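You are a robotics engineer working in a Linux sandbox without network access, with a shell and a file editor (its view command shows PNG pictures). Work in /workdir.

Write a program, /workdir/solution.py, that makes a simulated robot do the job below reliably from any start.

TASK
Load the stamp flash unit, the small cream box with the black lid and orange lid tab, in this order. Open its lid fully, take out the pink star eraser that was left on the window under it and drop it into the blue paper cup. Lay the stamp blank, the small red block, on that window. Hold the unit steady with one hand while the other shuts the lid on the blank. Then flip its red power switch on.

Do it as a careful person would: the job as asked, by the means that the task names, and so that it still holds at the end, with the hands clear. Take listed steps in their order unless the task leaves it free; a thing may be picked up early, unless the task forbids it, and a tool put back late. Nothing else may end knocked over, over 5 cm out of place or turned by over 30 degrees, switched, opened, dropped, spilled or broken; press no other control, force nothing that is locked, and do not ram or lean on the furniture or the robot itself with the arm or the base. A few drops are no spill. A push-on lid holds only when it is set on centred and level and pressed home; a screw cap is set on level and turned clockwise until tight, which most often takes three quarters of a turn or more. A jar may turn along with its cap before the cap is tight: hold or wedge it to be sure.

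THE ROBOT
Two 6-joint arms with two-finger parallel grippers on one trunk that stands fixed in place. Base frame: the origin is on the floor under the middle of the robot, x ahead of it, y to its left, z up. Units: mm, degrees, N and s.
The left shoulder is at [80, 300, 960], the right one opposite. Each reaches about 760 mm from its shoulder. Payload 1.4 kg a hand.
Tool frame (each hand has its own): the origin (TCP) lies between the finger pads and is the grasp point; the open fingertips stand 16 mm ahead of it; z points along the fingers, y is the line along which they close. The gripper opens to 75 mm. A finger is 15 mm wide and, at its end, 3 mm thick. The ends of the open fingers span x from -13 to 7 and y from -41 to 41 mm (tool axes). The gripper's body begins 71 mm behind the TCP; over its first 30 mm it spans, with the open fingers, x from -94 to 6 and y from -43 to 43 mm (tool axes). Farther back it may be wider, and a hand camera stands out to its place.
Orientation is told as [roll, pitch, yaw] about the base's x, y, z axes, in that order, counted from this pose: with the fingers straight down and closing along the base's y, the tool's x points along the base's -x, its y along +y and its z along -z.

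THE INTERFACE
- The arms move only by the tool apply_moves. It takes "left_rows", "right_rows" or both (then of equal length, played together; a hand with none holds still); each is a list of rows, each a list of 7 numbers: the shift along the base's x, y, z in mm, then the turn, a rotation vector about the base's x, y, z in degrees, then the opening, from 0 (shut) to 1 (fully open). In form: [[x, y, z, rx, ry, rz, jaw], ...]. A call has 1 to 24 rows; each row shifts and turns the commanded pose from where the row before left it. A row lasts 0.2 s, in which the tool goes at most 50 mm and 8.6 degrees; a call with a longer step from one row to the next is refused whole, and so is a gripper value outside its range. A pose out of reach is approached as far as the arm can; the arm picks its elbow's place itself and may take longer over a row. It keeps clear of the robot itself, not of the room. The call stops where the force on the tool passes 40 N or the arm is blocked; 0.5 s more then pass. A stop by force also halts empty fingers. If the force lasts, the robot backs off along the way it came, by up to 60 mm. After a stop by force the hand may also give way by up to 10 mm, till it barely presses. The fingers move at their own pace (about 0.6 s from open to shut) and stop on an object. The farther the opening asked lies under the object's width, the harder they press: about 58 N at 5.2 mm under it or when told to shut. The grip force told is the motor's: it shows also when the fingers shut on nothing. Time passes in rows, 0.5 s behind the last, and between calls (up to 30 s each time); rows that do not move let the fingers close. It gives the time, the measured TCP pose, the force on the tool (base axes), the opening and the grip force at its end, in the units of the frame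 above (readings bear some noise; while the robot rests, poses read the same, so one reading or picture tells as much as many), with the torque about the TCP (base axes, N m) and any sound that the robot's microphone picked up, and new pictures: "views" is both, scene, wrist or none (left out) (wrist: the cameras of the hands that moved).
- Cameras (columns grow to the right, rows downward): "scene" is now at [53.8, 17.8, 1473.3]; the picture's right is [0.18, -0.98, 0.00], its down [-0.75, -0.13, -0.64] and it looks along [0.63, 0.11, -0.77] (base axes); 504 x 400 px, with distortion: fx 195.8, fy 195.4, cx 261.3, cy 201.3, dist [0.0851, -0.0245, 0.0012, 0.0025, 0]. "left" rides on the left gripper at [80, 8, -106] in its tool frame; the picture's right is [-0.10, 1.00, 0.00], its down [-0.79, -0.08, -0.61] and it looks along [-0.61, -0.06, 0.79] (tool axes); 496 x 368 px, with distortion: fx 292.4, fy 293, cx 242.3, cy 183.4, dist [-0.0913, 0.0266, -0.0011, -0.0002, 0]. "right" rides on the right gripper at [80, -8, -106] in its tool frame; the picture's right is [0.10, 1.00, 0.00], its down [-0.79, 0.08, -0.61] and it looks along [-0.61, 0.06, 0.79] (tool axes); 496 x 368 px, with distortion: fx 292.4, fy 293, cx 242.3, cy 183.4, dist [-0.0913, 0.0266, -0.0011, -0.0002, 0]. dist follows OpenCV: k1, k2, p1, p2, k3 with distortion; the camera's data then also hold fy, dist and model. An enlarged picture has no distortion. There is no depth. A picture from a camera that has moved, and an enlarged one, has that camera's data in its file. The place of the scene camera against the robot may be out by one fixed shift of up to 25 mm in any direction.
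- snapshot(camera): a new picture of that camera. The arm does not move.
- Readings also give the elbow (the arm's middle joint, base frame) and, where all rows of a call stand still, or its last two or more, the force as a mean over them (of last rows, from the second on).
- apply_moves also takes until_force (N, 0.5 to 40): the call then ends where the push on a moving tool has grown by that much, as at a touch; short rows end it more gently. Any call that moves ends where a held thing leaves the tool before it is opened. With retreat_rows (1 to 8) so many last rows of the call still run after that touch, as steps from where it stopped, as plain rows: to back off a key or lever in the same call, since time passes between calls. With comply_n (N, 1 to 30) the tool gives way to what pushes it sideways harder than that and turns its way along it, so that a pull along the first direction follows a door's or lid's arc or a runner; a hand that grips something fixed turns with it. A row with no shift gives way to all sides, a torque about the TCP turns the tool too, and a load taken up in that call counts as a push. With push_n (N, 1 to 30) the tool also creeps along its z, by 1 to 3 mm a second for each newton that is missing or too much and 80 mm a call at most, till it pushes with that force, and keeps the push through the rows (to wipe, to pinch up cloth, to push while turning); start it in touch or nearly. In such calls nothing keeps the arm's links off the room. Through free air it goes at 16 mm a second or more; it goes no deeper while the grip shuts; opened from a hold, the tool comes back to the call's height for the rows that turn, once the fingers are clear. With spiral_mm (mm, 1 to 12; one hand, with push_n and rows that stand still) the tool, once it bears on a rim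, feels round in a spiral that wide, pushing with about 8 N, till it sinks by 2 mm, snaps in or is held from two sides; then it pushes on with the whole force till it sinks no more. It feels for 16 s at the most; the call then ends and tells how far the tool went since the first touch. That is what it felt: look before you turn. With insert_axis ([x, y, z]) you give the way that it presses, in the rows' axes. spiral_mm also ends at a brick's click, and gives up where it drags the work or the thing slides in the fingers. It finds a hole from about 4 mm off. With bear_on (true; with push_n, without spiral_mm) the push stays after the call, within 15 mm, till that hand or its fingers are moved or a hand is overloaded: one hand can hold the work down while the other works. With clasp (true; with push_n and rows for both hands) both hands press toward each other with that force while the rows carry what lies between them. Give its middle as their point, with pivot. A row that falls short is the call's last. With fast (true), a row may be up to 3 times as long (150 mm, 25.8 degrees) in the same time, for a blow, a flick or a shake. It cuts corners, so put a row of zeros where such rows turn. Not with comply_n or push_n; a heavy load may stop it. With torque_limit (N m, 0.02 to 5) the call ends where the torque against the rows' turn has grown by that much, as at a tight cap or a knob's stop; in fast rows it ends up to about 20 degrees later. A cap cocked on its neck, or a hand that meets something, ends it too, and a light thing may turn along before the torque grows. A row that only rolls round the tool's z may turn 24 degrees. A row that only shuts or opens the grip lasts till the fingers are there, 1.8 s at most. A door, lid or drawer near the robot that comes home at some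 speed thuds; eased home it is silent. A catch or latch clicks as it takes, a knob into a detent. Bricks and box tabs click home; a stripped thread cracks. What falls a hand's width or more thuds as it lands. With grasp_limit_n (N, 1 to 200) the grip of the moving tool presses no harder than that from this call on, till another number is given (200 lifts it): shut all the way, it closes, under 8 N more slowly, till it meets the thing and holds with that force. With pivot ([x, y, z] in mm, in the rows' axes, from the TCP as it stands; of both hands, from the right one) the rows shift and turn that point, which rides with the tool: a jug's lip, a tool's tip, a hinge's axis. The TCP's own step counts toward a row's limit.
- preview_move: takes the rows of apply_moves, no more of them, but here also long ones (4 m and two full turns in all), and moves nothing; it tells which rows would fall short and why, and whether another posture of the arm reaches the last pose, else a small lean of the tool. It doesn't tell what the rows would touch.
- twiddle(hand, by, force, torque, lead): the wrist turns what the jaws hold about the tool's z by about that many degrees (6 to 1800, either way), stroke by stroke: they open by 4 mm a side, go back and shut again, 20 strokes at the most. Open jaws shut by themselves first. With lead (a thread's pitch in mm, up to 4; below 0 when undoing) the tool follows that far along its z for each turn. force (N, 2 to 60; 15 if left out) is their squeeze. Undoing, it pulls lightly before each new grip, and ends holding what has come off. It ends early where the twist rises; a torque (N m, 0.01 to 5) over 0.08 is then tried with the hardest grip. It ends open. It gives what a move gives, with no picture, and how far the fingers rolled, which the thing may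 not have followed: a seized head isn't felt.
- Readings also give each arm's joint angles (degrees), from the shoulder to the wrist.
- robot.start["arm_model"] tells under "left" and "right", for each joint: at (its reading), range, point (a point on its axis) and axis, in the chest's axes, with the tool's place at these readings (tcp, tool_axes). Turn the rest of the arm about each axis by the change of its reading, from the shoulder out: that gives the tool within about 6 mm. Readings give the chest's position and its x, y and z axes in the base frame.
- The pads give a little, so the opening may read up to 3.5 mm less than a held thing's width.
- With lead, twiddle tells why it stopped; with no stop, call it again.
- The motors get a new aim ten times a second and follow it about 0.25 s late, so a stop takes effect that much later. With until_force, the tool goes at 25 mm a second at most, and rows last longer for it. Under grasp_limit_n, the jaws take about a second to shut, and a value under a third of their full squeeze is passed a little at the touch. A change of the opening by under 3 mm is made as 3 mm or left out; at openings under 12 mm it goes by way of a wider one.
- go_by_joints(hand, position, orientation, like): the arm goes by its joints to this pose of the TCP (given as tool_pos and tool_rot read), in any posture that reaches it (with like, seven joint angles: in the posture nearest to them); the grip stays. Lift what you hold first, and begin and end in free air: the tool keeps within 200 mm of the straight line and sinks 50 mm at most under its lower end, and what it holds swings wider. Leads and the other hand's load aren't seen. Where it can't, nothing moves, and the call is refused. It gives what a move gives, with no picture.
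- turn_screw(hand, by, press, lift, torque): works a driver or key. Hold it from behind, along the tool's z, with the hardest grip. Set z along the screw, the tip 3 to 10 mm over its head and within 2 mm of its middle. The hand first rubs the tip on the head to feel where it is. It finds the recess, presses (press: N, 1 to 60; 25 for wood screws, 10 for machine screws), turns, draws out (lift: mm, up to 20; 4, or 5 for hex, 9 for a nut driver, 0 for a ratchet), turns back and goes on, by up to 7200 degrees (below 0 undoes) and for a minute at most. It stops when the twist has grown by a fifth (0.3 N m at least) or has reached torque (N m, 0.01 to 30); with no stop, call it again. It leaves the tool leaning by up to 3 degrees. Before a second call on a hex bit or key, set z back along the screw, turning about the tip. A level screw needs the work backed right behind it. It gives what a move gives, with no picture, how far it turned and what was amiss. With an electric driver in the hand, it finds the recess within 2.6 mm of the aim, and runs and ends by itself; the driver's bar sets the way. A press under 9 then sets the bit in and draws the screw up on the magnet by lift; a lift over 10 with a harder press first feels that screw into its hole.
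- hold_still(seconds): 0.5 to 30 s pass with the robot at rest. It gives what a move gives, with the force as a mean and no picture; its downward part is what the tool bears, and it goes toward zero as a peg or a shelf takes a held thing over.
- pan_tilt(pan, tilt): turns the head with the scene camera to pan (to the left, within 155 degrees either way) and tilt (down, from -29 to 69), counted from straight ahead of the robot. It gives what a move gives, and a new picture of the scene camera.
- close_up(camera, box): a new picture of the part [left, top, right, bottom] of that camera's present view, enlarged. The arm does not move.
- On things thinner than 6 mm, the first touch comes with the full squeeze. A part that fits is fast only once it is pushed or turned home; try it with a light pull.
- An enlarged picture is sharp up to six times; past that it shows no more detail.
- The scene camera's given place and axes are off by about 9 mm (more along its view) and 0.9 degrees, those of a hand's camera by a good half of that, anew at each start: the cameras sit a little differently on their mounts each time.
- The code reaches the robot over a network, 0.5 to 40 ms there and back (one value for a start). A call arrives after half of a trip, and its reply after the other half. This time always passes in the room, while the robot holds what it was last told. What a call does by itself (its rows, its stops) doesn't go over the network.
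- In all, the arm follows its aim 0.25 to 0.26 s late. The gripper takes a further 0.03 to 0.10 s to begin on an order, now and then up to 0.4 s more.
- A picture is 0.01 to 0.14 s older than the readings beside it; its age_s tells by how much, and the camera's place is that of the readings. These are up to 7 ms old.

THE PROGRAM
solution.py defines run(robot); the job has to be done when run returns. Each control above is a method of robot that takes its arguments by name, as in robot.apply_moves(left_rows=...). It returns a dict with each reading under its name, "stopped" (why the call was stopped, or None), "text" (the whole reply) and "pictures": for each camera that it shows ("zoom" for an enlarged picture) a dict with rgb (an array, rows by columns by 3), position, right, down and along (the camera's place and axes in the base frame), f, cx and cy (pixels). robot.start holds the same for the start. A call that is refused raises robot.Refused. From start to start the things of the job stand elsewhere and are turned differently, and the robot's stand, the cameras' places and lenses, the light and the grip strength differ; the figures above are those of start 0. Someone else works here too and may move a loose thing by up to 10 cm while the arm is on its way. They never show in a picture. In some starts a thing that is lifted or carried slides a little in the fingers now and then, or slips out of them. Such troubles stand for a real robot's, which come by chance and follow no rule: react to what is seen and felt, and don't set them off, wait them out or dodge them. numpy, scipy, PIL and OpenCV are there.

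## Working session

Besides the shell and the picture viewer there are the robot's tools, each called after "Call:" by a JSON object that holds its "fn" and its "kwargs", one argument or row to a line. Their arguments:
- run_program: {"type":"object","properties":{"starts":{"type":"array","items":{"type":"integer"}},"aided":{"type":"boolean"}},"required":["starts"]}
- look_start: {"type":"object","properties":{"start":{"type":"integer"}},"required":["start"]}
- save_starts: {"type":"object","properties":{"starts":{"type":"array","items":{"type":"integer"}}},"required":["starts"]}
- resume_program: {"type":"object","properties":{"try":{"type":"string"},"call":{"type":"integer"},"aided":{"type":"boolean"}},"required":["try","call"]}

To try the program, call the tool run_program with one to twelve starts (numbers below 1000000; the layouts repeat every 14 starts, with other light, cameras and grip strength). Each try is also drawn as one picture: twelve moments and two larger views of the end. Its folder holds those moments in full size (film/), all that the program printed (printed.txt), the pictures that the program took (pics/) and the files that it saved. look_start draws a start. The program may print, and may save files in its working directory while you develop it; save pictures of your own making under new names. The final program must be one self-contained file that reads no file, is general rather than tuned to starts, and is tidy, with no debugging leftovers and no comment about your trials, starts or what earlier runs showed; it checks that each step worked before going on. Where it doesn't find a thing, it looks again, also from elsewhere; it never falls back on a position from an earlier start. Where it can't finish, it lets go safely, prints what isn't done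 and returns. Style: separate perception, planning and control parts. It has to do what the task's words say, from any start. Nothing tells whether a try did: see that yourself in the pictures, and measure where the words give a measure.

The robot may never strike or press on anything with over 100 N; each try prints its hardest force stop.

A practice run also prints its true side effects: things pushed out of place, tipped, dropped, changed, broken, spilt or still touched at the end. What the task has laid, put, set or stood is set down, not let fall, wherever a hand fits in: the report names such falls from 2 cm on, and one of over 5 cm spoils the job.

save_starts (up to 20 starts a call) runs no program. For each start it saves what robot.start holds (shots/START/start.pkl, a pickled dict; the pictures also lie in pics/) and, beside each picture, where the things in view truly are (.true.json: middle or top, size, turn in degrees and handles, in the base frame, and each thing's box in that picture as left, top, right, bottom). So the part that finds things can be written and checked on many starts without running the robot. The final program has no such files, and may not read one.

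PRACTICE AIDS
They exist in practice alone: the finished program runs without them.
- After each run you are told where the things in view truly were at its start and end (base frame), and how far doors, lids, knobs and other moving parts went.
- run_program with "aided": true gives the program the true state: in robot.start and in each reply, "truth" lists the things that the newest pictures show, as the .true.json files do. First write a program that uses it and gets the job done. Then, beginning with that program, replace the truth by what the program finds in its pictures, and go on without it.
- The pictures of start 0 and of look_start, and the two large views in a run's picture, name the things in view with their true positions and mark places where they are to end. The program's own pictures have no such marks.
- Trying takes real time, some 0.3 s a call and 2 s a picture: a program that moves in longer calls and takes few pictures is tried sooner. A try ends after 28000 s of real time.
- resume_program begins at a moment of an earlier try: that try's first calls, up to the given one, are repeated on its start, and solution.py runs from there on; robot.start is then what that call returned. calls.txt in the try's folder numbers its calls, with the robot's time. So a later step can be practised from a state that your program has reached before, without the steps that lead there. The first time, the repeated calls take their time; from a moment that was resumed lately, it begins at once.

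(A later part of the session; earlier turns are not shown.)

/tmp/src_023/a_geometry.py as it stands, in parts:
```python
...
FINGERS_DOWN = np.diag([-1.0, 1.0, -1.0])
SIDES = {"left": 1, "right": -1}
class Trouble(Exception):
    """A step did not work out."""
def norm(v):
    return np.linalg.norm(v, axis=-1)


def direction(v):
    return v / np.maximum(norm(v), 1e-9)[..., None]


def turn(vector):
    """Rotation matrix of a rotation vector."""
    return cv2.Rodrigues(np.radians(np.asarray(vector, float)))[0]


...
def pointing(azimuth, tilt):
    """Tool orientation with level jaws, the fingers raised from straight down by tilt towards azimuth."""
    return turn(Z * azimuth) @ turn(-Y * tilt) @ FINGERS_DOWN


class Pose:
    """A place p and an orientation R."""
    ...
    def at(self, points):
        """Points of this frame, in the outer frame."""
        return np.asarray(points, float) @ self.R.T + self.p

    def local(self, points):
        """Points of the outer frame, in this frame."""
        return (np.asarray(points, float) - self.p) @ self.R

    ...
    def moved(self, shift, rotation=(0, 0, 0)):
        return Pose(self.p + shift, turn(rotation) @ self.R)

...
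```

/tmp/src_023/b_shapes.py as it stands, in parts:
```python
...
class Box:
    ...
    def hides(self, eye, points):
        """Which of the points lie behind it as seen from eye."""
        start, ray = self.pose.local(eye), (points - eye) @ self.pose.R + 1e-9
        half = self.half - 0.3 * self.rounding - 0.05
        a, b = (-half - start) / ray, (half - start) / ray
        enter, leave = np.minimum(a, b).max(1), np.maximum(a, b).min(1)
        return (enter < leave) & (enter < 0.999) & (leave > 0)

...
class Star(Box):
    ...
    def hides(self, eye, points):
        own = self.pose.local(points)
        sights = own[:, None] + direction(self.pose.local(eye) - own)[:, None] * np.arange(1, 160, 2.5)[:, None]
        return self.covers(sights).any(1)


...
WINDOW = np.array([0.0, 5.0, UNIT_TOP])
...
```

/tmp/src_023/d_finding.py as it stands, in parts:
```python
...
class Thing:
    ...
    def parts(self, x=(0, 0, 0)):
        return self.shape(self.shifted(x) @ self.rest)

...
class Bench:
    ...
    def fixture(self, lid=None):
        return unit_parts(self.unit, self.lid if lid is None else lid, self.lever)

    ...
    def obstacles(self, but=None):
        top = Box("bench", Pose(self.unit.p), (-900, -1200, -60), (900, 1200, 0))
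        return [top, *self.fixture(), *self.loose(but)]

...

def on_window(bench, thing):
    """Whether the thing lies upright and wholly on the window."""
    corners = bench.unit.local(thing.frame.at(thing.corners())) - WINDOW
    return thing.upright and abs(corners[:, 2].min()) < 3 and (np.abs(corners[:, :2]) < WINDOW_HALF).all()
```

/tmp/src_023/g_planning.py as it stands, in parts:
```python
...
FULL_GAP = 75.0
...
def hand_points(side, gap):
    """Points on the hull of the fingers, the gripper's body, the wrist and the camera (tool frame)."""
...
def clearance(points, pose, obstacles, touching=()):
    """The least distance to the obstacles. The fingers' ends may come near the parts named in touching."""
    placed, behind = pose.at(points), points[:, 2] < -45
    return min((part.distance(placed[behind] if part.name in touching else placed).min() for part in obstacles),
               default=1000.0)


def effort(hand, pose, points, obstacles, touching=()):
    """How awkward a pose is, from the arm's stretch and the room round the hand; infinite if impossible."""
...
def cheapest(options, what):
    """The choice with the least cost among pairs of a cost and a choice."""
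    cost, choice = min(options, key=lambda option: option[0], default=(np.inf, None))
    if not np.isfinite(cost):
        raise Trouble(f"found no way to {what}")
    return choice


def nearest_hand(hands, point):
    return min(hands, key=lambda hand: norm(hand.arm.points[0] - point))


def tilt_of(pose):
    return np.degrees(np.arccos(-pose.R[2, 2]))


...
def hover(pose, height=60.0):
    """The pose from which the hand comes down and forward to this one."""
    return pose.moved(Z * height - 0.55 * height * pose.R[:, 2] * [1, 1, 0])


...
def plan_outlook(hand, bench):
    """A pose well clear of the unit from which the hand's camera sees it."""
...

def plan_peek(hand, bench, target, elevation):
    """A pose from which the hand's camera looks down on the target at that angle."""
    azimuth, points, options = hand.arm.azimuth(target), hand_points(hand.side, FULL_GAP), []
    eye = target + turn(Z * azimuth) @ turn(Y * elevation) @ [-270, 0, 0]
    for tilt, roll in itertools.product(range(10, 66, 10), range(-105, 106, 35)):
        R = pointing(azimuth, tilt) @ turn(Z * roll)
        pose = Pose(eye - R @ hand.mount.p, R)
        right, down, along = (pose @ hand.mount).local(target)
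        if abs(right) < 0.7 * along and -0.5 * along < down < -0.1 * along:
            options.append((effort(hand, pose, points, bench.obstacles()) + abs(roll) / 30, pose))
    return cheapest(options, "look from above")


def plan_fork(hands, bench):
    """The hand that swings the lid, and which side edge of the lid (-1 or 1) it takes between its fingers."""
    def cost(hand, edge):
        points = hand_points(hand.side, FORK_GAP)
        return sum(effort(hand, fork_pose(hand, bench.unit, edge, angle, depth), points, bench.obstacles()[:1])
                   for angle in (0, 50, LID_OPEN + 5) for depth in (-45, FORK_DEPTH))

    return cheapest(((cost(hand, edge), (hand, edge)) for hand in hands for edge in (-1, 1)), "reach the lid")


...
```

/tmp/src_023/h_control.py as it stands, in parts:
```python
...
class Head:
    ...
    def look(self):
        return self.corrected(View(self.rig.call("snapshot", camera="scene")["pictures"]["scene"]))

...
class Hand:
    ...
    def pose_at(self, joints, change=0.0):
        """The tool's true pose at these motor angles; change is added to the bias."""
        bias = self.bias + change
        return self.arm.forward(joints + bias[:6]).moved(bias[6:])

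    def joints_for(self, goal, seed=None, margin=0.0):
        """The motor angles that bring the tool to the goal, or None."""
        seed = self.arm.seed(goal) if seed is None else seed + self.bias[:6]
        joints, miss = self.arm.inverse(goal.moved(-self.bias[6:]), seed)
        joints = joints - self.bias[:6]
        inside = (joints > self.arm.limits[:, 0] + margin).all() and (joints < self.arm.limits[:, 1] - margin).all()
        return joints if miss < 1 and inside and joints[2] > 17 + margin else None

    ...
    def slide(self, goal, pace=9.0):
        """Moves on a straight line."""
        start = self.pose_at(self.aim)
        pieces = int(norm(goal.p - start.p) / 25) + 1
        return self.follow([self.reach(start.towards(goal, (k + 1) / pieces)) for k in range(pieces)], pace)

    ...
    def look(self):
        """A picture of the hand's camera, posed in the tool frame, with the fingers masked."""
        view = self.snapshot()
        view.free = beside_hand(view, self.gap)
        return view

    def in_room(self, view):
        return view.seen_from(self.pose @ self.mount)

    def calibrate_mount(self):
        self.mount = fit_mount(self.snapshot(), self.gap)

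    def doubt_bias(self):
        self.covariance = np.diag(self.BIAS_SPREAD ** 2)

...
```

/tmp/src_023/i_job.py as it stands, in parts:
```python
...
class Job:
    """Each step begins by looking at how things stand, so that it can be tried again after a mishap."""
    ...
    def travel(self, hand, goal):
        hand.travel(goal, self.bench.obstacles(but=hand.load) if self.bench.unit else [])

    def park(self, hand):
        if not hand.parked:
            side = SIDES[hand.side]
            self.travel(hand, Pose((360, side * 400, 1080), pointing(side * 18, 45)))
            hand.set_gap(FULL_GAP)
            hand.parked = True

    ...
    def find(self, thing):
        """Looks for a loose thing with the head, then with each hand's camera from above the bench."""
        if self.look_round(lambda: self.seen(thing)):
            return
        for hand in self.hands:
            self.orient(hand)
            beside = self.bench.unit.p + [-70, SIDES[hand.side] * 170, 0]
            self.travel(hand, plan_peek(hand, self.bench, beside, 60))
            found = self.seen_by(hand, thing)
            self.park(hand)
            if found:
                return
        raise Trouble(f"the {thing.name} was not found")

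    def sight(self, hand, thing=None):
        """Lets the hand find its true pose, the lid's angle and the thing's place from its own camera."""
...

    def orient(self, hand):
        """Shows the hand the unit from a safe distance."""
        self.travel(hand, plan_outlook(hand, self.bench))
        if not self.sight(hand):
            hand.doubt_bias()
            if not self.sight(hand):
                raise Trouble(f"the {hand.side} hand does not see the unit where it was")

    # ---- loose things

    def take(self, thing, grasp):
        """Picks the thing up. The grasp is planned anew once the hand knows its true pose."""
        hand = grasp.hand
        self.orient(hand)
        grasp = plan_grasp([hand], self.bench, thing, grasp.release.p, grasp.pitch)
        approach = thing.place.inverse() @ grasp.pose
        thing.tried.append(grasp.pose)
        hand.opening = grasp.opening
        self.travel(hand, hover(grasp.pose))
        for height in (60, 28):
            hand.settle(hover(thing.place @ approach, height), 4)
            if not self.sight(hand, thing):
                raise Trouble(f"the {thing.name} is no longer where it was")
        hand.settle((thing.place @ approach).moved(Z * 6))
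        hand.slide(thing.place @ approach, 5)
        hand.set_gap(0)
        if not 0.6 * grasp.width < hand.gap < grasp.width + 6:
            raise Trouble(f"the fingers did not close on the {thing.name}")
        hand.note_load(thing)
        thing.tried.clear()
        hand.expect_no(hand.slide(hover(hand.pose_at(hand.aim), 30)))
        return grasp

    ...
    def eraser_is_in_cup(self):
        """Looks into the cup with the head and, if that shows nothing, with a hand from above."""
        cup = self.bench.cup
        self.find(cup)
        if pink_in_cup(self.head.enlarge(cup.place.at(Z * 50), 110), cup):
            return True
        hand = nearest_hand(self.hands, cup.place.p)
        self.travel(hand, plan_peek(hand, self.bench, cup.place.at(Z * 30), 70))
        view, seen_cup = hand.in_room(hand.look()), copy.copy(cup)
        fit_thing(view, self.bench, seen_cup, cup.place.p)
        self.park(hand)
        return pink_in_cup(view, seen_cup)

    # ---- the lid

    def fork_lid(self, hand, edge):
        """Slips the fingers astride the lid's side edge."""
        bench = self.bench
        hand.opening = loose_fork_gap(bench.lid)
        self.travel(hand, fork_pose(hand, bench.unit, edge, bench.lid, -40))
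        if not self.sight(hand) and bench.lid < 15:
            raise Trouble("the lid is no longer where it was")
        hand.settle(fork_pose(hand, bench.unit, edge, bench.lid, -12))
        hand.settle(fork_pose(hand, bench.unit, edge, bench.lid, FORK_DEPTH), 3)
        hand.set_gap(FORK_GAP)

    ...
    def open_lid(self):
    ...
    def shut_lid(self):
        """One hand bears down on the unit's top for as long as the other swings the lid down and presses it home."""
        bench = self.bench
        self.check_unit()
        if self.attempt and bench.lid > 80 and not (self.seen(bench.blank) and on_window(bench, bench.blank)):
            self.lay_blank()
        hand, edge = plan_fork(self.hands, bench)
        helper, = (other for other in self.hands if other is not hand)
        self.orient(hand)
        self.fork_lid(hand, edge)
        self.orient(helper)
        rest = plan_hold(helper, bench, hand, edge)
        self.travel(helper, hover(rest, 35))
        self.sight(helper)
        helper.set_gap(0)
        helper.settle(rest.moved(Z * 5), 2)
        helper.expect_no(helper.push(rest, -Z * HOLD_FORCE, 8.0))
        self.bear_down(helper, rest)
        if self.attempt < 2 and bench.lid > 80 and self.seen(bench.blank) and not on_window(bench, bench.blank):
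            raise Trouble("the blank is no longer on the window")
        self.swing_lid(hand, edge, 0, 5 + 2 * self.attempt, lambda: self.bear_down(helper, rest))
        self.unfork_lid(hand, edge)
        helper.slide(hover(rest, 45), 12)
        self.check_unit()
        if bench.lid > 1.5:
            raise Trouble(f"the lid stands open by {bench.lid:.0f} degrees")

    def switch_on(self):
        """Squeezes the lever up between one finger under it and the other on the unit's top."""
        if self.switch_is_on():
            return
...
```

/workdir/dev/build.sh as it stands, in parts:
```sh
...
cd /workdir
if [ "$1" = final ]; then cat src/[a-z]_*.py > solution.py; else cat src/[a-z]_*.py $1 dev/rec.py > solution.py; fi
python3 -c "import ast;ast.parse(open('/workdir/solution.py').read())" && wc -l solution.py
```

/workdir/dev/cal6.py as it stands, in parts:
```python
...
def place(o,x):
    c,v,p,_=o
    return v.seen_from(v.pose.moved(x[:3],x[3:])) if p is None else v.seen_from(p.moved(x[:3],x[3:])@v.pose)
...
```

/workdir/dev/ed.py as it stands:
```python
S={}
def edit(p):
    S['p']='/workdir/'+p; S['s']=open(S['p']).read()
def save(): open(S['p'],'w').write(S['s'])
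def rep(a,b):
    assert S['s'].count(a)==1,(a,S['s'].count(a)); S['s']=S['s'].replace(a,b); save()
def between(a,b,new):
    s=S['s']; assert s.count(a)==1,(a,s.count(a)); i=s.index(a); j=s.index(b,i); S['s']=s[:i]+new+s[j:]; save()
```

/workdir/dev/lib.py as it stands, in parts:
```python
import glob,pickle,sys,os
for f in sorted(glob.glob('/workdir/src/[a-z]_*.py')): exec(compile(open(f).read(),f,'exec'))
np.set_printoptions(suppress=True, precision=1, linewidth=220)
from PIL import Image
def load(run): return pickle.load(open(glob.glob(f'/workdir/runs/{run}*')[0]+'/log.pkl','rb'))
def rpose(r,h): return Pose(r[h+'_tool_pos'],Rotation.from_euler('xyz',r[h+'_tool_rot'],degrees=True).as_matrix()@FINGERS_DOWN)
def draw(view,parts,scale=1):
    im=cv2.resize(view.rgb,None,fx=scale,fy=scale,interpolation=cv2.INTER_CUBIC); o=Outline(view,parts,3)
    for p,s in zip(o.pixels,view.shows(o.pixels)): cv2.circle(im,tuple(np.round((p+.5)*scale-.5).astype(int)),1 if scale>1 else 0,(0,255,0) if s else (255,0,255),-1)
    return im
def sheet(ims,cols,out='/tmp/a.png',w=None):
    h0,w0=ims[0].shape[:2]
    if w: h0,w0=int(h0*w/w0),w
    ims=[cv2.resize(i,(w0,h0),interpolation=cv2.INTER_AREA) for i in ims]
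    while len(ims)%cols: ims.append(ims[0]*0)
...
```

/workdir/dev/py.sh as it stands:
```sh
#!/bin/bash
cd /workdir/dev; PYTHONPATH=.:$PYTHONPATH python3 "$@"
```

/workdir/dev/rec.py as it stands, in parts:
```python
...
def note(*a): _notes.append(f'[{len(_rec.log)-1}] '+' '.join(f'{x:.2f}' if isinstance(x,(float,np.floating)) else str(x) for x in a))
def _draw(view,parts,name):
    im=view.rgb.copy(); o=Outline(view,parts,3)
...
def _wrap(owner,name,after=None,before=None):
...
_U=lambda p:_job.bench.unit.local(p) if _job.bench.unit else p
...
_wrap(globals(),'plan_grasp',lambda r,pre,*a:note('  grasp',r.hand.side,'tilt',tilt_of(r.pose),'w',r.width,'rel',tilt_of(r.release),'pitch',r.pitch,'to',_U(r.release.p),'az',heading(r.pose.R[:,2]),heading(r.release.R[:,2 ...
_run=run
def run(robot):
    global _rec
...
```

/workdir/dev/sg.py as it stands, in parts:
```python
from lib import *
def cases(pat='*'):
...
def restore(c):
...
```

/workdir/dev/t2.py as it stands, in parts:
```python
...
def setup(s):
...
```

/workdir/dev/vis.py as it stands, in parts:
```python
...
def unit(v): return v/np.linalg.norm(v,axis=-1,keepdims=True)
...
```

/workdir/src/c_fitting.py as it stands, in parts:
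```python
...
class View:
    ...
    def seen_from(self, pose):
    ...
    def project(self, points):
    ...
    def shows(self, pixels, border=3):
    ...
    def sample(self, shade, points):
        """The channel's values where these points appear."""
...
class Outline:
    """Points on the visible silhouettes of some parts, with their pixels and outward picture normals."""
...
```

```bash
cd /workdir/dev; cat > /tmp/e.py <<'EOF'
from ed import *
edit('src/g_planning.py')
between("def plan_peek(","def plan_fork(",'''def plan_peek(hand, bench, target, *elevations):
    """A pose from which the hand's camera looks down on the target, at the first of the angles that it can."""
    azimuth, points, options = hand.arm.azimuth(target), hand_points(hand.side, FULL_GAP), []
    for elevation, distance in itertools.product(elevations, (270, 220)):
        eye = target + turn(Z * azimuth) @ turn(Y * elevation) @ [-distance, 0, 0]
        for tilt, roll in itertools.product(range(10, 71, 10), range(-105, 106, 35)):
            R = pointing(azimuth, tilt) @ turn(Z * roll)
            pose = Pose(eye - R @ hand.mount.p, R)
            right, down, along = (pose @ hand.mount).local(target)
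            if abs(right) < 0.7 * along and -0.5 * along < down < -0.1 * along:
                options.append((effort(hand, pose, points, bench.obstacles()) + abs(roll) / 30, pose))
        if any(cost < 15 for cost, _ in options):
            break
    return cheapest(options, "look from there")


''')
EOF
./py.sh /tmp/e.py; cat > t14.py <<'EOF'
from t2 import *
def desc(h,b,tg,*el):
    try: p=plan_peek(h,b,tg,*el)
    except Trouble: return h.side[0]+' ----------'
    e=(p@h.mount).p-tg; return f'{h.side[0]} e{np.degrees(np.arcsin(e[2]/norm(e))):.0f} d{norm(e):.0f} t{tilt_of(p):.0f} c{clearance(hand_points(h.side,75),p,b.obstacles()):.0f} j{h.joints_for(p)[2]:.0f}'
for s in range(14):
    job,b=setup(s); b.lid=100; b.eraser.place=None; c0=b.cup.place; o=[]
    for d in ((0,0),(90,0),(-90,0),(0,-90),(-30,90)):
        b.cup.place=c0.moved((*d,0)); o.append(desc(nearest_hand(job.hands,b.cup.place.p),b,b.cup.place.at(Z*30),70,64,58))
    b.cup.place=c0; b.lid=0; b.blank.place=Pose(b.unit.at(WINDOW))
    print(s,' | '.join(o),'|| under',*[desc(h,b,b.unit.at(WINDOW+Z*12),5) for h in job.hands],'|| find',*[desc(h,b,b.unit.p+[-70,SIDES[h.side]*170,0],60,50) for h in job.hands])
EOF
tail -5 t2.py; ./py.sh t14.py
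```

```text
    out.append(tr(pinch)); out.append(tr(lambda:'peek t%.0f'%tilt_of(plan_peek(H[1],b,b.cup.place.at(Z*30),70))))
    return f'{s} '+' | '.join(out)+f' {time.time()-t0:.0f}s'
if __name__=='__main__':
    from multiprocessing import Pool
    print(*Pool(os.cpu_count()).map(one,range(14)),sep='\n')
0 r e70 d270 t50 c92 j104 | r e70 d270 t50 c92 j83 | r e70 d270 t50 c92 j118 | r e70 d270 t50 c92 j108 | r e70 d270 t50 c92 j101 || under l e5 d270 t60 c40 j103 r e5 d270 t60 c46 j75 || find l e60 d270 t60 c82 j114 r e60 d270 t60 c73 j104
1 r e70 d270 t50 c93 j95 | r e70 d270 t50 c93 j69 | r e70 d270 t50 c93 j113 | r e70 d270 t50 c93 j92 | r e70 d270 t50 c93 j101 || under l e5 d270 t60 c44 j77 r e5 d270 t60 c40 j103 || find l e60 d270 t60 c113 j103 r e60 d270 t60 c83 j114
2 r e70 d270 t50 c92 j114 | r e70 d270 t50 c92 j97 | r e70 d270 t50 c92 j124 | r e70 d270 t50 c92 j112 | r e70 d270 t50 c92 j116 || under l e5 d270 t60 c44 j99 r e5 d270 t60 c40 j110 || find l e60 d270 t60 c109 j119 r e60 d270 t60 c90 j124
3 r e70 d270 t50 c92 j81 | r e70 d270 t50 c92 j44 | r e70 d270 t50 c92 j103 | r e70 d270 t50 c92 j86 | r e70 d270 t50 c92 j80 || under l e5 d270 t60 c40 j85 r e5 d270 t60 c43 j68 || find l e60 d270 t60 c89 j101 r e60 d270 t60 c56 j95
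4 r e70 d270 t50 c92 j94 | r e70 d270 t50 c92 j68 | r e70 d270 t50 c92 j112 | r e70 d270 t50 c92 j96 | r e70 d270 t50 c92 j96 || under l e5 d270 t60 c39 j85 r e5 d270 t60 c43 j68 || find l e60 d270 t60 c89 j101 r e60 d270 t60 c99 j95
5 r e70 d270 t50 c93 j113 | r e70 d270 t50 c93 j96 | r e70 d270 t50 c93 j124 | r e70 d270 t50 c93 j110 | r e70 d270 t50 c93 j118 || under l e5 d270 t60 c44 j91 r e5 d270 t60 c40 j114 || find l e60 d270 t60 c115 j114 r e60 d270 t60 c83 j124
6 r e70 d270 t50 c92 j108 | r e70 d270 t50 c92 j88 | r e70 d270 t50 c92 j121 | r e70 d270 t50 c92 j104 | r e70 d270 t50 c92 j113 || under l e5 d270 t60 c44 j77 r e5 d270 t60 c40 j103 || find l e60 d270 t60 c113 j104 r e60 d270 t60 c83 j115
7 r e70 d270 t50 c92 j97 | r e70 d270 t50 c92 j71 | r e70 d270 t50 c92 j114 | r e70 d270 t50 c92 j96 | r e70 d270 t50 c92 j100 || under l e5 d270 t60 c42 j86 r e5 d270 t60 c40 j98 || find l e60 d270 t60 c106 j108 r e60 d270 t60 c74 j113
8 r e70 d270 t50 c92 j86 | r e70 d270 t50 c92 j55 | r e70 d270 t50 c92 j106 | r e70 d270 t50 c92 j91 | r e70 d270 t50 c92 j86 || under l e5 d270 t60 c38 j85 r e5 d270 t60 c43 j68 || find l e60 d270 t60 c90 j101 r e60 d270 t60 c62 j95
9 r e70 d270 t50 c93 j107 | r e70 d270 t50 c93 j88 | r e70 d270 t50 c93 j120 | r e70 d270 t50 c93 j109 | r e70 d270 t50 c93 j107 || under l e5 d270 t60 c39 j111 r e5 d270 t60 c46 j98 || find l e60 d270 t60 c92 j123 r e60 d270 t60 c93 j118
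10 r e70 d270 t50 c92 j114 | r e70 d270 t50 c92 j97 | r e70 d270 t50 c92 j124 | r e70 d270 t50 c92 j114 | r e70 d270 t50 c92 j115 || under l e5 d270 t60 c43 j99 r e5 d270 t60 c41 j110 || find l e60 d270 t60 c108 j118 r e60 d270 t60 c57 j123
11 r e70 d270 t50 c92 j101 | r e70 d270 t50 c92 j78 | r e70 d270 t50 c92 j116 | r e70 d270 t50 c92 j101 | r e70 d270 t50 c92 j103 || under l e5 d270 t60 c41 j86 r e5 d270 t60 c40 j98 || find l e60 d270 t60 c105 j108 r e60 d270 t60 c58 j113
12 r e70 d270 t50 c92 j114 | r e70 d270 t50 c92 j97 | r e70 d270 t50 c92 j124 | r e70 d270 t50 c92 j113 | r e70 d270 t50 c92 j116 || under l e5 d270 t60 c44 j77 r e5 d270 t60 c39 j103 || find l e60 d270 t60 c112 j103 r e60 d270 t60 c63 j114
13 r e70 d270 t50 c92 j105 | r e70 d270 t50 c92 j84 | r e70 d270 t50 c92 j119 | r e70 d270 t50 c92 j108 | r e70 d270 t50 c92 j104 || under l e5 d270 t60 c39 j110 r e5 d270 t60 c45 j98 || find l e60 d270 t60 c92 j123 r e60 d270 t60 c78 j118
```

```bash
cd /workdir/dev; grep mount ../runs/023_start102/notes.txt; cat > /tmp/v.py <<'EOF'
from sg import *
c=list(cases('023_start102'))[-1]; job,b,h,t=restore(c); h=job.hands[1]; L=load('023_start102')
n=[k for k,l in enumerate(L) if l[0]=='snapshot' and l[1]['camera']=='right'][0]
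job.rig.state=L[n-1][2]; job.rig.robot.snapshot=lambda camera:L[n][2]; h.calibrate_mount(); b.eraser.place=None
target=b.cup.place.at(Z*30); azimuth=h.arm.azimuth(target)
for el in (70,64,58):
  eye = target + turn(Z * azimuth) @ turn(Y * el) @ [-270, 0, 0]; o=[]
  for tilt, roll in itertools.product(range(10, 71, 10), range(-140, 141, 35)):
    R = pointing(azimuth, tilt) @ turn(Z * roll); pose = Pose(eye - R @ h.mount.p, R); r,d,a=(pose @ h.mount).local(target)
    if abs(r)<0.8*a and abs(d)<0.6*a: o.append((tilt,roll,round(float(r/a),2),round(float(d/a),2),round(float(effort(h,pose,hand_points('right',75),b.obstacles())),1)))
  print(el,o)
EOF
./py.sh /tmp/v.py
```

```text
[4]   mount left [-0.6  1.5 -1.4  0.1  0.2 -0.1] 0.96
[8]   mount right [-9.  -2.8  9.3 -0.1 -0.3  0.2] 0.98
70 [(10, -35, -0.13, -0.59, inf), (10, 0, -0.02, -0.53, inf), (10, 35, 0.1, -0.56, inf), (30, -140, 0.11, -0.57, inf), (30, 140, -0.15, -0.6, inf), (40, -140, 0.21, -0.39, inf), (40, -105, 0.39, -0.6, 0.0), (40, 140, -0.28, -0.44, inf), (50, -140, 0.3, -0.22, inf), (50, -105, 0.59, -0.5, 0.0), (50, 140, -0.4, -0.29, inf), (60, -140, 0.39, -0.06, inf), (60, 140, -0.52, -0.13, inf), (70, -140, 0.48, 0.11, inf), (70, 140, -0.65, 0.03, inf)]
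64 [(10, -35, -0.2, -0.48, inf), (10, 0, -0.03, -0.41, inf), (10, 35, 0.15, -0.44, inf), (40, -140, 0.15, -0.5, inf), (40, 140, -0.2, -0.53, inf), (50, -140, 0.25, -0.32, inf), (50, -105, 0.47, -0.56, 0.0), (50, 140, -0.33, -0.38, inf), (60, -140, 0.34, -0.16, inf), (60, -105, 0.67, -0.46, 0.0), (60, 140, -0.45, -0.22, inf), (70, -140, 0.43, 0.01, inf), (70, 140, -0.57, -0.07, inf)]
58 [(10, -35, -0.27, -0.38, inf), (10, 0, -0.04, -0.29, inf), (10, 35, 0.2, -0.34, inf), (10, 70, 0.41, -0.54, inf), (20, -35, -0.16, -0.55, inf), (20, 0, -0.02, -0.49, inf), (20, 35, 0.11, -0.52, inf), (50, -140, 0.19, -0.42, inf), (50, 140, -0.25, -0.47, inf), (60, -140, 0.28, -0.26, inf), (60, -105, 0.55, -0.52, 0.0), (60, 140, -0.37, -0.32, inf), (70, -140, 0.37, -0.09, inf), (70, -105, 0.76, -0.42, 0.0), (70, 140, -0.5, -0.16, inf)]
```

```bash
cd /workdir/dev; cat > /tmp/e.py <<'EOF'
from ed import *
edit('src/g_planning.py')
between("def plan_peek(","def plan_fork(",'''def plan_peek(hand, bench, target, *elevations):
    """A pose from which the hand's camera looks down on the target, at the first of these angles that suits."""
    azimuth, points, options = hand.arm.azimuth(target), hand_points(hand.side, FULL_GAP), []
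    for elevation in elevations:
        eye = target + turn(Z * azimuth) @ turn(Y * elevation) @ [-270, 0, 0]
        for tilt, roll in itertools.product(range(10, 71, 5), range(-135, 136, 15)):
            R = pointing(azimuth, tilt) @ turn(Z * roll)
            pose = Pose(eye - R @ hand.mount.p, R)
            right, down, along = (pose @ hand.mount).local(target)
            if abs(right) < 0.65 * along and -0.5 * along < down < -0.1 * along:
                off_centre = np.hypot(right, down + 0.25 * along) / along
                options.append((effort(hand, pose, points, bench.obstacles()) + abs(roll) / 30 + 4 * off_centre, pose))
        if any(cost < 15 for cost, _ in options):
            break
    return cheapest(options, "get a view")


''')
edit('src/d_finding.py')
rep('''def on_window(bench, thing):''','''def red_under_lid(view, bench):
    """Whether the blank's red sides show under the shut lid, just where it was last seen."""
    block, eye = bench.blank.parts()[0], view.pose.p
    points = Outline(view.seen_from(Pose(block.pose.at(Z * 300), FINGERS_DOWN)), [block], 2.0).own * [0.9, 0.85, 0]
    points = block.pose.at(points)
    hidden = np.any([part.hides(eye, points) for part in bench.fixture()], axis=0)
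    redness = view.sample("red", points[~hidden & view.shows(view.project(points))])
    return len(redness) > 10 and np.mean(redness > 0.3) > 0.8


def on_window(bench, thing):''')
edit('src/i_job.py')
rep("plan_peek(hand, self.bench, beside, 60)","plan_peek(hand, self.bench, beside, 60, 50)")
rep("cup.place.at(Z * 30), 70)","cup.place.at(Z * 30), 70, 64, 58)")
between("    def orient(self, hand):","    # ---- loose things",'''    def confirm(self, hand, name, thing=None):
        """Sights the unit or the thing, if need be from a second place."""
        if not self.sight(hand, thing):
            pose = hand.pose_at(hand.aim)
            hand.slide(hover(pose, 18))
            if not self.sight(hand, thing):
                raise Trouble(f"the {hand.side} hand does not see the {name} where it was")
            hand.slide(pose)

    def orient(self, hand):
        """Shows the hand the unit from a safe distance."""
        self.travel(hand, plan_outlook(hand, self.bench))
        if not self.sight(hand):
            hand.doubt_bias()
            self.confirm(hand, "unit")

''')
rep('''            if not self.sight(hand, thing):
                raise Trouble(f"the {thing.name} is no longer where it was")
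''','''            self.confirm(hand, thing.name, thing)
''')
rep('''        if not self.sight(hand) and bench.lid < 15:
            raise Trouble("the lid is no longer where it was")
''','''        if bench.lid < 15:
            self.confirm(hand, "lid")
        else:
            self.sight(hand)
''')
rep('''        if not self.sight(hand):
            raise Trouble("the switch is no longer where it was")
''','''        self.confirm(hand, "switch")
''')
rep('''    # ---- the lid
''','''    def blank_is_under_lid(self):
        """Both hands look through the gap under the shut lid; from two sides, a shift in any direction shows."""
        for hand in self.hands:
            self.travel(hand, plan_peek(hand, self.bench, self.bench.unit.at(WINDOW + Z * 12), 5))
            self.confirm(hand, "unit")
            seen = red_under_lid(hand.in_room(hand.look()), self.bench)
            self.park(hand)
            if not seen:
                return False
        return True

    # ---- the lid
''')
rep('''            raise Trouble(f"the lid stands open by {bench.lid:.0f} degrees")
''','''            raise Trouble(f"the lid stands open by {bench.lid:.0f} degrees")
        if not self.blank_is_under_lid():
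            self.open_lid()
            raise Trouble("the blank was not seen under the lid where it had been laid")
''')
edit('dev/rec.py')
rep("_run=run\n","""def _ru(r,pre,view,b):
    note('  under',r); _draw(view,b.fixture()+b.blank.parts(),'under')
_wrap(globals(),'red_under_lid',_ru)
_run=run
""")
EOF
./py.sh /tmp/e.py; ./py.sh t14.py | cut -c1-230; cat ../src/a_geometry.py | sed -n 1,91p
```

```text
0 r e70 d270 t40 c84 j106 | r e70 d270 t40 c84 j87 | r e70 d270 t40 c84 j119 | r e70 d270 t40 c84 j111 | r e70 d270 t40 c84 j104 || under l e5 d270 t60 c40 j103 r e5 d270 t60 c46 j75 || find l e60 d270 t50 c85 j117 r e60 d270 t50 
1 r e70 d270 t40 c85 j98 | r e70 d270 t40 c85 j73 | r e70 d270 t40 c85 j115 | r e70 d270 t40 c85 j95 | r e70 d270 t40 c85 j104 || under l e5 d270 t60 c44 j77 r e5 d270 t60 c40 j103 || find l e60 d270 t50 c93 j107 r e60 d270 t50 c8
2 r e70 d270 t40 c84 j116 | r e70 d270 t40 c84 j99 | r e70 d270 t40 c84 j125 | r e70 d270 t40 c84 j114 | r e70 d270 t40 c84 j118 || under l e5 d270 t60 c44 j99 r e5 d270 t60 c40 j110 || find l e60 d270 t50 c93 j122 r e60 d270 t50 
3 r e70 d270 t40 c84 j85 | r e70 d270 t40 c84 j51 | r e70 d270 t40 c84 j105 | r e70 d270 t40 c84 j90 | r e70 d270 t40 c84 j84 || under l e5 d270 t60 c40 j85 r e5 d270 t60 c43 j68 || find l e60 d270 t50 c91 j105 r e60 d270 t50 c37 
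4 r e70 d270 t40 c84 j97 | r e70 d270 t40 c84 j72 | r e70 d270 t40 c84 j114 | r e70 d270 t40 c84 j99 | r e70 d270 t40 c84 j98 || under l e5 d270 t60 c39 j85 r e5 d270 t60 c43 j68 || find l e60 d270 t50 c91 j105 r e60 d270 t50 c71 
5 r e70 d270 t40 c85 j116 | r e70 d270 t40 c85 j99 | r e70 d270 t40 c85 j125 | r e70 d270 t40 c85 j112 | r e70 d270 t40 c85 j120 || under l e5 d270 t60 c44 j91 r e5 d270 t60 c40 j114 || find l e60 d270 t50 c92 j117 r e60 d270 t50 
6 r e70 d270 t40 c85 j110 | r e70 d270 t40 c85 j91 | r e70 d270 t40 c85 j122 | r e70 d270 t40 c85 j107 | r e70 d270 t40 c85 j115 || under l e5 d270 t60 c44 j77 r e5 d270 t60 c40 j103 || find l e60 d270 t50 c92 j107 r e60 d270 t50 
7 r e70 d270 t40 c84 j100 | r e70 d270 t40 c84 j75 | r e70 d270 t40 c84 j116 | r e70 d270 t40 c84 j99 | r e70 d270 t40 c84 j103 || under l e5 d270 t60 c42 j86 r e5 d270 t60 c40 j98 || find l e60 d270 t50 c92 j111 r e60 d270 t50 c5
8 r e70 d270 t40 c84 j90 | r e70 d270 t40 c84 j60 | r e70 d270 t40 c84 j109 | r e70 d270 t40 c84 j94 | r e70 d270 t40 c84 j89 || under l e5 d270 t60 c38 j85 r e5 d270 t60 c43 j68 || find l e60 d270 t50 c91 j105 r e60 d270 t50 c36 
9 r e70 d270 t40 c85 j110 | r e70 d270 t40 c85 j91 | r e70 d270 t40 c85 j122 | r e70 d270 t40 c85 j112 | r e70 d270 t40 c85 j110 || under l e5 d270 t60 c39 j111 r e5 d270 t60 c46 j98 || find l e60 d270 t50 c93 j126 r e60 d270 t50 
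10 r e70 d270 t40 c84 j116 | r e70 d270 t40 c84 j100 | r e70 d270 t40 c84 j125 | r e70 d270 t40 c84 j116 | r e70 d270 t40 c84 j117 || under l e5 d270 t60 c43 j99 r e5 d270 t60 c41 j110 || find l e60 d270 t50 c93 j121 r e60 d270 t5
11 r e70 d270 t40 c84 j104 | r e70 d270 t40 c84 j81 | r e70 d270 t40 c84 j118 | r e70 d270 t40 c84 j104 | r e70 d270 t40 c84 j105 || under l e5 d270 t60 c41 j86 r e5 d270 t60 c40 j98 || find l e60 d270 t50 c93 j111 r e60 d270 t50 
12 r e70 d270 t40 c84 j116 | r e70 d270 t40 c84 j99 | r e70 d270 t40 c84 j125 | r e70 d270 t40 c84 j115 | r e70 d270 t40 c84 j118 || under l e5 d270 t60 c44 j77 r e5 d270 t60 c39 j103 || find l e60 d270 t50 c92 j107 r e60 d270 t50
13 r e70 d270 t40 c84 j107 | r e70 d270 t40 c84 j88 | r e70 d270 t40 c84 j120 | r e70 d270 t40 c84 j110 | r e70 d270 t40 c84 j106 || under l e5 d270 t60 c39 j110 r e5 d270 t60 c45 j98 || find l e60 d270 t50 c93 j126 r e60 d270 t50
"""Loads the stamp flash unit: lid up, eraser into the cup, blank onto the window, lid down, power on.

The scene camera finds the things on the bench. Each hand finds out where it truly is by fitting a model
of the unit to its own camera's picture. Lengths are in mm, angles in degrees.
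"""
import contextlib
import copy
import functools
import itertools
from collections import namedtuple

import cv2
import numpy as np
from scipy.ndimage import map_coordinates
from scipy.optimize import lsq_linear
from scipy.spatial import cKDTree
from scipy.spatial.transform import Rotation

# ======================================================================================================
# Geometry
# ======================================================================================================

X, Y, Z = np.eye(3)
FINGERS_DOWN = np.diag([-1.0, 1.0, -1.0])
SIDES = {"left": 1, "right": -1}


class Trouble(Exception):
    """A step did not work out."""


def norm(v):
    return np.linalg.norm(v, axis=-1)


def direction(v):
    return v / np.maximum(norm(v), 1e-9)[..., None]


def turn(vector):
    """Rotation matrix of a rotation vector."""
    return cv2.Rodrigues(np.radians(np.asarray(vector, float)))[0]


def turn_between(start, end):
    """Rotation vector that takes one orientation into another."""
    return Rotation.from_matrix(end @ start.T).as_rotvec(degrees=True)


def heading(v):
    return np.degrees(np.arctan2(v[1], v[0]))


def wrap(angle, period=360.0):
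    return (angle + period / 2) % period - period / 2


def pointing(azimuth, tilt):
    """Tool orientation with level jaws, the fingers raised from straight down by tilt towards azimuth."""
    return turn(Z * azimuth) @ turn(-Y * tilt) @ FINGERS_DOWN


class Pose:
    """A place p and an orientation R."""

    def __init__(self, p=(0, 0, 0), R=np.eye(3)):
        self.p, self.R = np.array(p, float), np.array(R, float)

    def __matmul__(self, other):
        return Pose(self.p + self.R @ other.p, self.R @ other.R)

    def at(self, points):
        """Points of this frame, in the outer frame."""
        return np.asarray(points, float) @ self.R.T + self.p

    def local(self, points):
        """Points of the outer frame, in this frame."""
        return (np.asarray(points, float) - self.p) @ self.R

    def inverse(self):
        return Pose(-self.R.T @ self.p, self.R.T)

    def moved(self, shift, rotation=(0, 0, 0)):
        return Pose(self.p + shift, turn(rotation) @ self.R)

    def towards(self, other, share):
        return self.moved((other.p - self.p) * share, turn_between(self.R, other.R) * share)

    @property
    def yaw(self):
        return heading(self.R[:, 0])
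```

```bash
cd /workdir/dev; cat > /tmp/e.py <<'EOF'
from ed import *
edit('src/d_finding.py')
between('def red_under_lid(','def on_window(','''def red_across(view, blank):
    """Whether a level view shows red across the whole width of the blank, as it was last seen."""
    block = blank.parts()[0]
    across = direction(np.cross(block.pose.p - view.pose.p, Z))
    half_width = np.abs(across @ block.pose.R) @ block.half - 4
    points = block.pose.at(Z * -2) + np.outer(np.linspace(-half_width, half_width, 21), across)
    return np.mean(view.sample("red", points) > 0.3) > 0.8


''')
edit('src/i_job.py')
rep("red_under_lid(hand.in_room(hand.look()), self.bench)","red_across(hand.in_room(hand.look()), self.bench.blank)")
rep("WINDOW + Z * 12), 5)","WINDOW + Z * 12), 3)")
edit('dev/rec.py')
between("def _ru(","_run=run\n",'''def _ru(r,pre,view,t):
    k=t.parts()[0]; a=direction(np.cross(k.pose.p-view.pose.p,Z)); w=np.abs(a@k.pose.R)@k.half-4
    note('  under',r,_U(view.pose.p),(view.sample('red',k.pose.at(Z*-2)+np.outer(np.linspace(-w-8,w+8,13),a))*10).round().astype(int)); _draw(view,_job.bench.fixture()+t.parts(),'under')
_wrap(globals(),'red_across',_ru)
''')
EOF
./py.sh /tmp/e.py; cat > e_final.py <<'EOF'


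# experiment: look under the lid once more at the very end
_sw=Job.switch_on
def switch_on(self):
    _sw(self); print('END CHECK', self.blank_is_under_lid())
Job.switch_on=switch_on
EOF
./build.sh dev/e_final.py
```

```text
1810 solution.py
```

Call:
{"fn": "run_program", "kwargs": {
  "starts": [101,102,110]
}}

```text
start 101: the program ran to its end; ended at 433 s after 260 calls; force stops 0; side effects: none; picture: runs/024_start101/film.png
truly, at the start (base frame, mm): flash unit lid middle [733.0, 63.0, 991.0], turned to -0.0 degrees (shut 0.0, open 100.0); treat cup middle [603.0, -145.0, 915.0], turned 93.0 degrees; stamp blank middle [631.0, 254.0, 891.0], turned 91.0 degrees; stamp flash unit middle [720.0, 50.0, 931.0], turned -45.0 degrees; stamp flash unit power switch middle [597.0, 26.0, 916.0], turned to -0.0 degrees (shut 0.0, open 48.0); bunting flag middle [575.0, -320.0, 880.0], its own corners [[510.0, -265.0, 880.0], [510.0, -375.0, 880.0], [640.0, -375.0, 880.0], [640.0, -265.0, 880.0]], 100% lying open; sign pouch middle [574.0, 494.0, 882.0], turned -93.0 degrees; sign pouch middle [570.0, 500.0, 881.0], turned -91.0 degrees; heat bench ribbon spool drawer middle [681.0, -248.0, 759.0], slid to 0.0 (shut 0.0, open 315.0); mini notebook drawer middle [681.0, 418.0, 759.0], slid to 0.0 (shut 0.0, open 315.0); bar tack machine power switch middle [687.0, -470.0, 984.0], turned to -0.0 degrees (shut 0.0, open 48.0); presser foot middle [760.0, -226.0, 995.0], slid to 30.0 (shut 0.0, open 30.0); stamp flash unit flash button middle [724.0, -45.0, 964.0], slid to -0.0 (shut 0.0, open 3.0)
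truly, at the end (base frame, mm): flash unit lid middle [733.0, 63.0, 992.0], turned to 0.3 degrees (shut 0.0, open 100.0); treat cup middle [603.0, -145.0, 915.0], turned 93.0 degrees; stamp blank middle [722.0, 54.0, 971.0], turned 67.0 degrees; flash window top [722.0, 52.0, 960.0], turned -45.0 degrees; stamp flash unit middle [720.0, 50.0, 931.0], turned -45.0 degrees; stamp flash unit power switch middle [598.0, 27.0, 928.0], turned to 48.0 degrees (shut 0.0, open 48.0); bunting flag middle [575.0, -320.0, 880.0], its own corners [[510.0, -265.0, 880.0], [510.0, -375.0, 880.0], [640.0, -375.0, 880.0], [640.0, -265.0, 880.0]], 100% lying open; sign pouch middle [570.0, 500.0, 881.0], turned -91.0 degrees; sign pouch middle [574.0, 494.0, 882.0], turned -93.0 degrees; bar tack machine power switch middle [687.0, -470.0, 984.0], turned to -0.0 degrees (shut 0.0, open 48.0); bar tack machine sew button middle [682.0, -390.0, 934.0], slid to -0.0 (shut 0.0, open 3.0); laminator power switch middle [680.0, 525.0, 934.0], turned to -0.0 degrees (shut 0.0, open 48.0); thread reel middle [750.0, -390.0, 1154.0], turned -90.0 degrees; tacker handwheel middle [750.0, -523.0, 1085.0], turned to 0.0 degrees (shut 0.0, open 360.0); tacker needle bar middle [750.0, -255.0, 1026.0], slid to -0.0 (shut 0.0, open 40.0); presser foot middle [760.0, -226.0, 995.0], slid to 30.0 (shut 0.0, open 30.0)
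truly, parts that move: flash unit lid turns from 0 (shut) to 100 (open) degrees: -0 at the start, -0 to 100 on the way, 0.3 at the end; stamp flash unit power switch turns from 0 (shut) to 48 (open) degrees: -0 at the start, -0 to 48 on the way, 48 at the end; heat bench ribbon spool drawer slides from 0 (shut) to 315 (open) mm: 0 at the start, 0 to 0 on the way, 0 at the end; mini notebook drawer slides from 0 (shut) to 315 (open) mm: 0 at the start, 0 to 0 on the way, 0 at the end; bar tack machine power switch turns from 0 (shut) to 48 (open) degrees: -0 at the start, -0 to -0 on the way, -0 at the end; presser foot slides from 0 (shut) to 30 (open) mm: 30 at the start, 30 to 30 on the way, 30 at the end; stamp flash unit flash button slides from 0 (shut) to 3 (open) mm: -0 at the start, -0 to -0 on the way, -0 at the end; laminator power switch turns from 0 (shut) to 48 (open) degrees: -0 at the start, -0 to -0 on the way, -0 at the end
lay_blank: the left hand does not see the blank where it was
switch_on: the switch is still off
END CHECK True
Done: the eraser is in the cup, the blank lies under the shut lid, and the unit is on.

start 102: the program ran to its end; ended at 374 s after 215 calls; force stops 0; side effects: none; picture: runs/024_start102/film.png
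truly, at the start (base frame, mm): flash unit lid middle [733.0, 63.0, 991.0], turned to -0.0 degrees (shut 0.0, open 100.0); treat cup middle [567.0, -211.0, 915.0], turned 147.0 degrees; stamp blank middle [595.0, 232.0, 891.0], turned -72.0 degrees; stamp flash unit middle [720.0, 50.0, 931.0], turned -45.0 degrees; stamp flash unit power switch middle [597.0, 26.0, 916.0], turned to -0.0 degrees (shut 0.0, open 48.0); bunting flag middle [575.0, -320.0, 880.0], its own corners [[510.0, -265.0, 880.0], [510.0, -375.0, 880.0], [640.0, -375.0, 880.0], [640.0, -265.0, 880.0]], 100% lying open; sign pouch middle [574.0, 494.0, 882.0], turned -93.0 degrees; sign pouch middle [570.0, 500.0, 881.0], turned -91.0 degrees; heat bench ribbon spool drawer middle [681.0, -248.0, 759.0], slid to 0.0 (shut 0.0, open 315.0); mini notebook drawer middle [681.0, 418.0, 759.0], slid to 0.0 (shut 0.0, open 315.0); bar tack machine power switch middle [687.0, -470.0, 984.0], turned to -0.0 degrees (shut 0.0, open 48.0); presser foot middle [760.0, -226.0, 995.0], slid to 30.0 (shut 0.0, open 30.0); stamp flash unit flash button middle [724.0, -45.0, 964.0], slid to -0.0 (shut 0.0, open 3.0)
truly, at the end (base frame, mm): flash unit lid middle [733.0, 63.0, 992.0], turned to 0.2 degrees (shut 0.0, open 100.0); treat cup middle [567.0, -211.0, 915.0], turned 147.0 degrees; stamp blank middle [722.0, 55.0, 971.0], turned -109.0 degrees; flash window top [722.0, 52.0, 960.0], turned -45.0 degrees; stamp flash unit middle [720.0, 50.0, 931.0], turned -45.0 degrees; stamp flash unit power switch middle [598.0, 27.0, 928.0], turned to 48.0 degrees (shut 0.0, open 48.0); sign pouch middle [574.0, 494.0, 882.0], turned -93.0 degrees; sign pouch middle [570.0, 500.0, 881.0], turned -91.0 degrees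; bunting flag middle [575.0, -320.0, 880.0], its own corners [[510.0, -265.0, 880.0], [510.0, -375.0, 880.0], [640.0, -375.0, 880.0], [640.0, -265.0, 880.0]], 100% lying open; bar tack machine power switch middle [687.0, -470.0, 984.0], turned to -0.0 degrees (shut 0.0, open 48.0); bar tack machine sew button middle [682.0, -390.0, 934.0], slid to -0.0 (shut 0.0, open 3.0); laminator power switch middle [680.0, 525.0, 934.0], turned to -0.0 degrees (shut 0.0, open 48.0); thread reel middle [750.0, -390.0, 1154.0], turned -90.0 degrees; tacker handwheel middle [750.0, -523.0, 1085.0], turned to 0.0 degrees (shut 0.0, open 360.0); tacker needle bar middle [750.0, -255.0, 1026.0], slid to -0.0 (shut 0.0, open 40.0)
truly, parts that move: flash unit lid turns from 0 (shut) to 100 (open) degrees: -0 at the start, -0 to 100 on the way, 0.2 at the end; stamp flash unit power switch turns from 0 (shut) to 48 (open) degrees: -0 at the start, -0 to 48 on the way, 48 at the end; heat bench ribbon spool drawer slides from 0 (shut) to 315 (open) mm: 0 at the start, 0 to 0 on the way, 0 at the end; mini notebook drawer slides from 0 (shut) to 315 (open) mm: 0 at the start, 0 to 0 on the way, 0 at the end; bar tack machine power switch turns from 0 (shut) to 48 (open) degrees: -0 at the start, -0 to -0 on the way, -0 at the end; presser foot slides from 0 (shut) to 30 (open) mm: 30 at the start, 30 to 30 on the way, 30 at the end; stamp flash unit flash button slides from 0 (shut) to 3 (open) mm: -0 at the start, -0 to -0 on the way, -0 at the end; laminator power switch turns from 0 (shut) to 48 (open) degrees: -0 at the start, -0 to -0 on the way, -0 at the end
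END CHECK True
Done: the eraser is in the cup, the blank lies under the shut lid, and the unit is on.

start 110: the program ran to its end; ended at 366 s after 214 calls; force stops 0; side effects: none; picture: runs/024_start110/film.png
truly, at the start (base frame, mm): flash unit lid middle [683.0, -87.0, 991.0], turned to -0.0 degrees (shut 0.0, open 100.0); treat cup middle [475.0, -279.0, 915.0], turned -2.0 degrees; stamp blank middle [573.0, 177.0, 891.0], turned -47.0 degrees; stamp flash unit middle [670.0, -100.0, 931.0], turned -45.0 degrees; stamp flash unit power switch middle [547.0, -124.0, 916.0], turned to -0.0 degrees (shut 0.0, open 48.0); sign pouch middle [520.0, 350.0, 881.0], turned -91.0 degrees; sign pouch middle [524.0, 344.0, 882.0], turned -93.0 degrees; mini notebook drawer middle [631.0, 268.0, 759.0], slid to 0.0 (shut 0.0, open 315.0); bunting flag middle [525.0, -470.0, 880.0], its own corners [[460.0, -415.0, 880.0], [460.0, -525.0, 880.0], [590.0, -525.0, 880.0], [590.0, -415.0, 880.0]], 100% lying open; heat bench ribbon spool drawer middle [631.0, -398.0, 759.0], slid to 0.0 (shut 0.0, open 315.0); laminator middle [760.0, 340.0, 960.0], turned -90.0 degrees; stamp flash unit flash button middle [674.0, -195.0, 964.0], slid to -0.0 (shut 0.0, open 3.0); bar tack machine sew button middle [632.0, -540.0, 934.0], slid to -0.0 (shut 0.0, open 3.0); presser foot middle [710.0, -376.0, 995.0], slid to 30.0 (shut 0.0, open 30.0)
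truly, at the end (base frame, mm): flash unit lid middle [683.0, -87.0, 992.0], turned to 0.2 degrees (shut 0.0, open 100.0); treat cup middle [475.0, -279.0, 915.0], turned -2.0 degrees; stamp blank middle [668.0, -98.0, 971.0], turned -32.0 degrees; flash window top [672.0, -98.0, 960.0], turned -45.0 degrees; stamp flash unit middle [670.0, -100.0, 931.0], turned -45.0 degrees; stamp flash unit power switch middle [547.0, -123.0, 928.0], turned to 48.0 degrees (shut 0.0, open 48.0); sign pouch middle [520.0, 350.0, 881.0], turned -91.0 degrees; sign pouch middle [524.0, 344.0, 882.0], turned -93.0 degrees; bunting flag middle [525.0, -470.0, 880.0], its own corners [[460.0, -415.0, 880.0], [460.0, -525.0, 880.0], [590.0, -525.0, 880.0], [590.0, -415.0, 880.0]], 100% lying open; laminator power switch middle [630.0, 375.0, 934.0], turned to -0.0 degrees (shut 0.0, open 48.0); bar tack machine sew button middle [632.0, -540.0, 934.0], slid to -0.0 (shut 0.0, open 3.0); tacker needle bar middle [700.0, -405.0, 1026.0], slid to -0.0 (shut 0.0, open 40.0); presser foot middle [710.0, -376.0, 995.0], slid to 30.0 (shut 0.0, open 30.0); bar tack machine power switch middle [637.0, -620.0, 984.0], turned to -0.0 degrees (shut 0.0, open 48.0); thread reel middle [700.0, -540.0, 1154.0], turned -90.0 degrees; stamp flash unit flash button middle [674.0, -195.0, 964.0], slid to -0.0 (shut 0.0, open 3.0)
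truly, parts that move: flash unit lid turns from 0 (shut) to 100 (open) degrees: -0 at the start, -0 to 100 on the way, 0.2 at the end; stamp flash unit power switch turns from 0 (shut) to 48 (open) degrees: -0 at the start, -0 to 48 on the way, 48 at the end; mini notebook drawer slides from 0 (shut) to 315 (open) mm: 0 at the start, 0 to 0 on the way, 0 at the end; heat bench ribbon spool drawer slides from 0 (shut) to 315 (open) mm: 0 at the start, 0 to 0 on the way, 0 at the end; stamp flash unit flash button slides from 0 (shut) to 3 (open) mm: -0 at the start, -0 to -0 on the way, -0 at the end; bar tack machine sew button slides from 0 (shut) to 3 (open) mm: -0 at the start, -0 to -0 on the way, -0 at the end; presser foot slides from 0 (shut) to 30 (open) mm: 30 at the start, 30 to 30 on the way, 30 at the end; laminator power switch turns from 0 (shut) to 48 (open) degrees: -0 at the start, -0 to -0 on the way, -0 at the end
END CHECK True
Done: the eraser is in the cup, the blank lies under the shut lid, and the unit is on.
```

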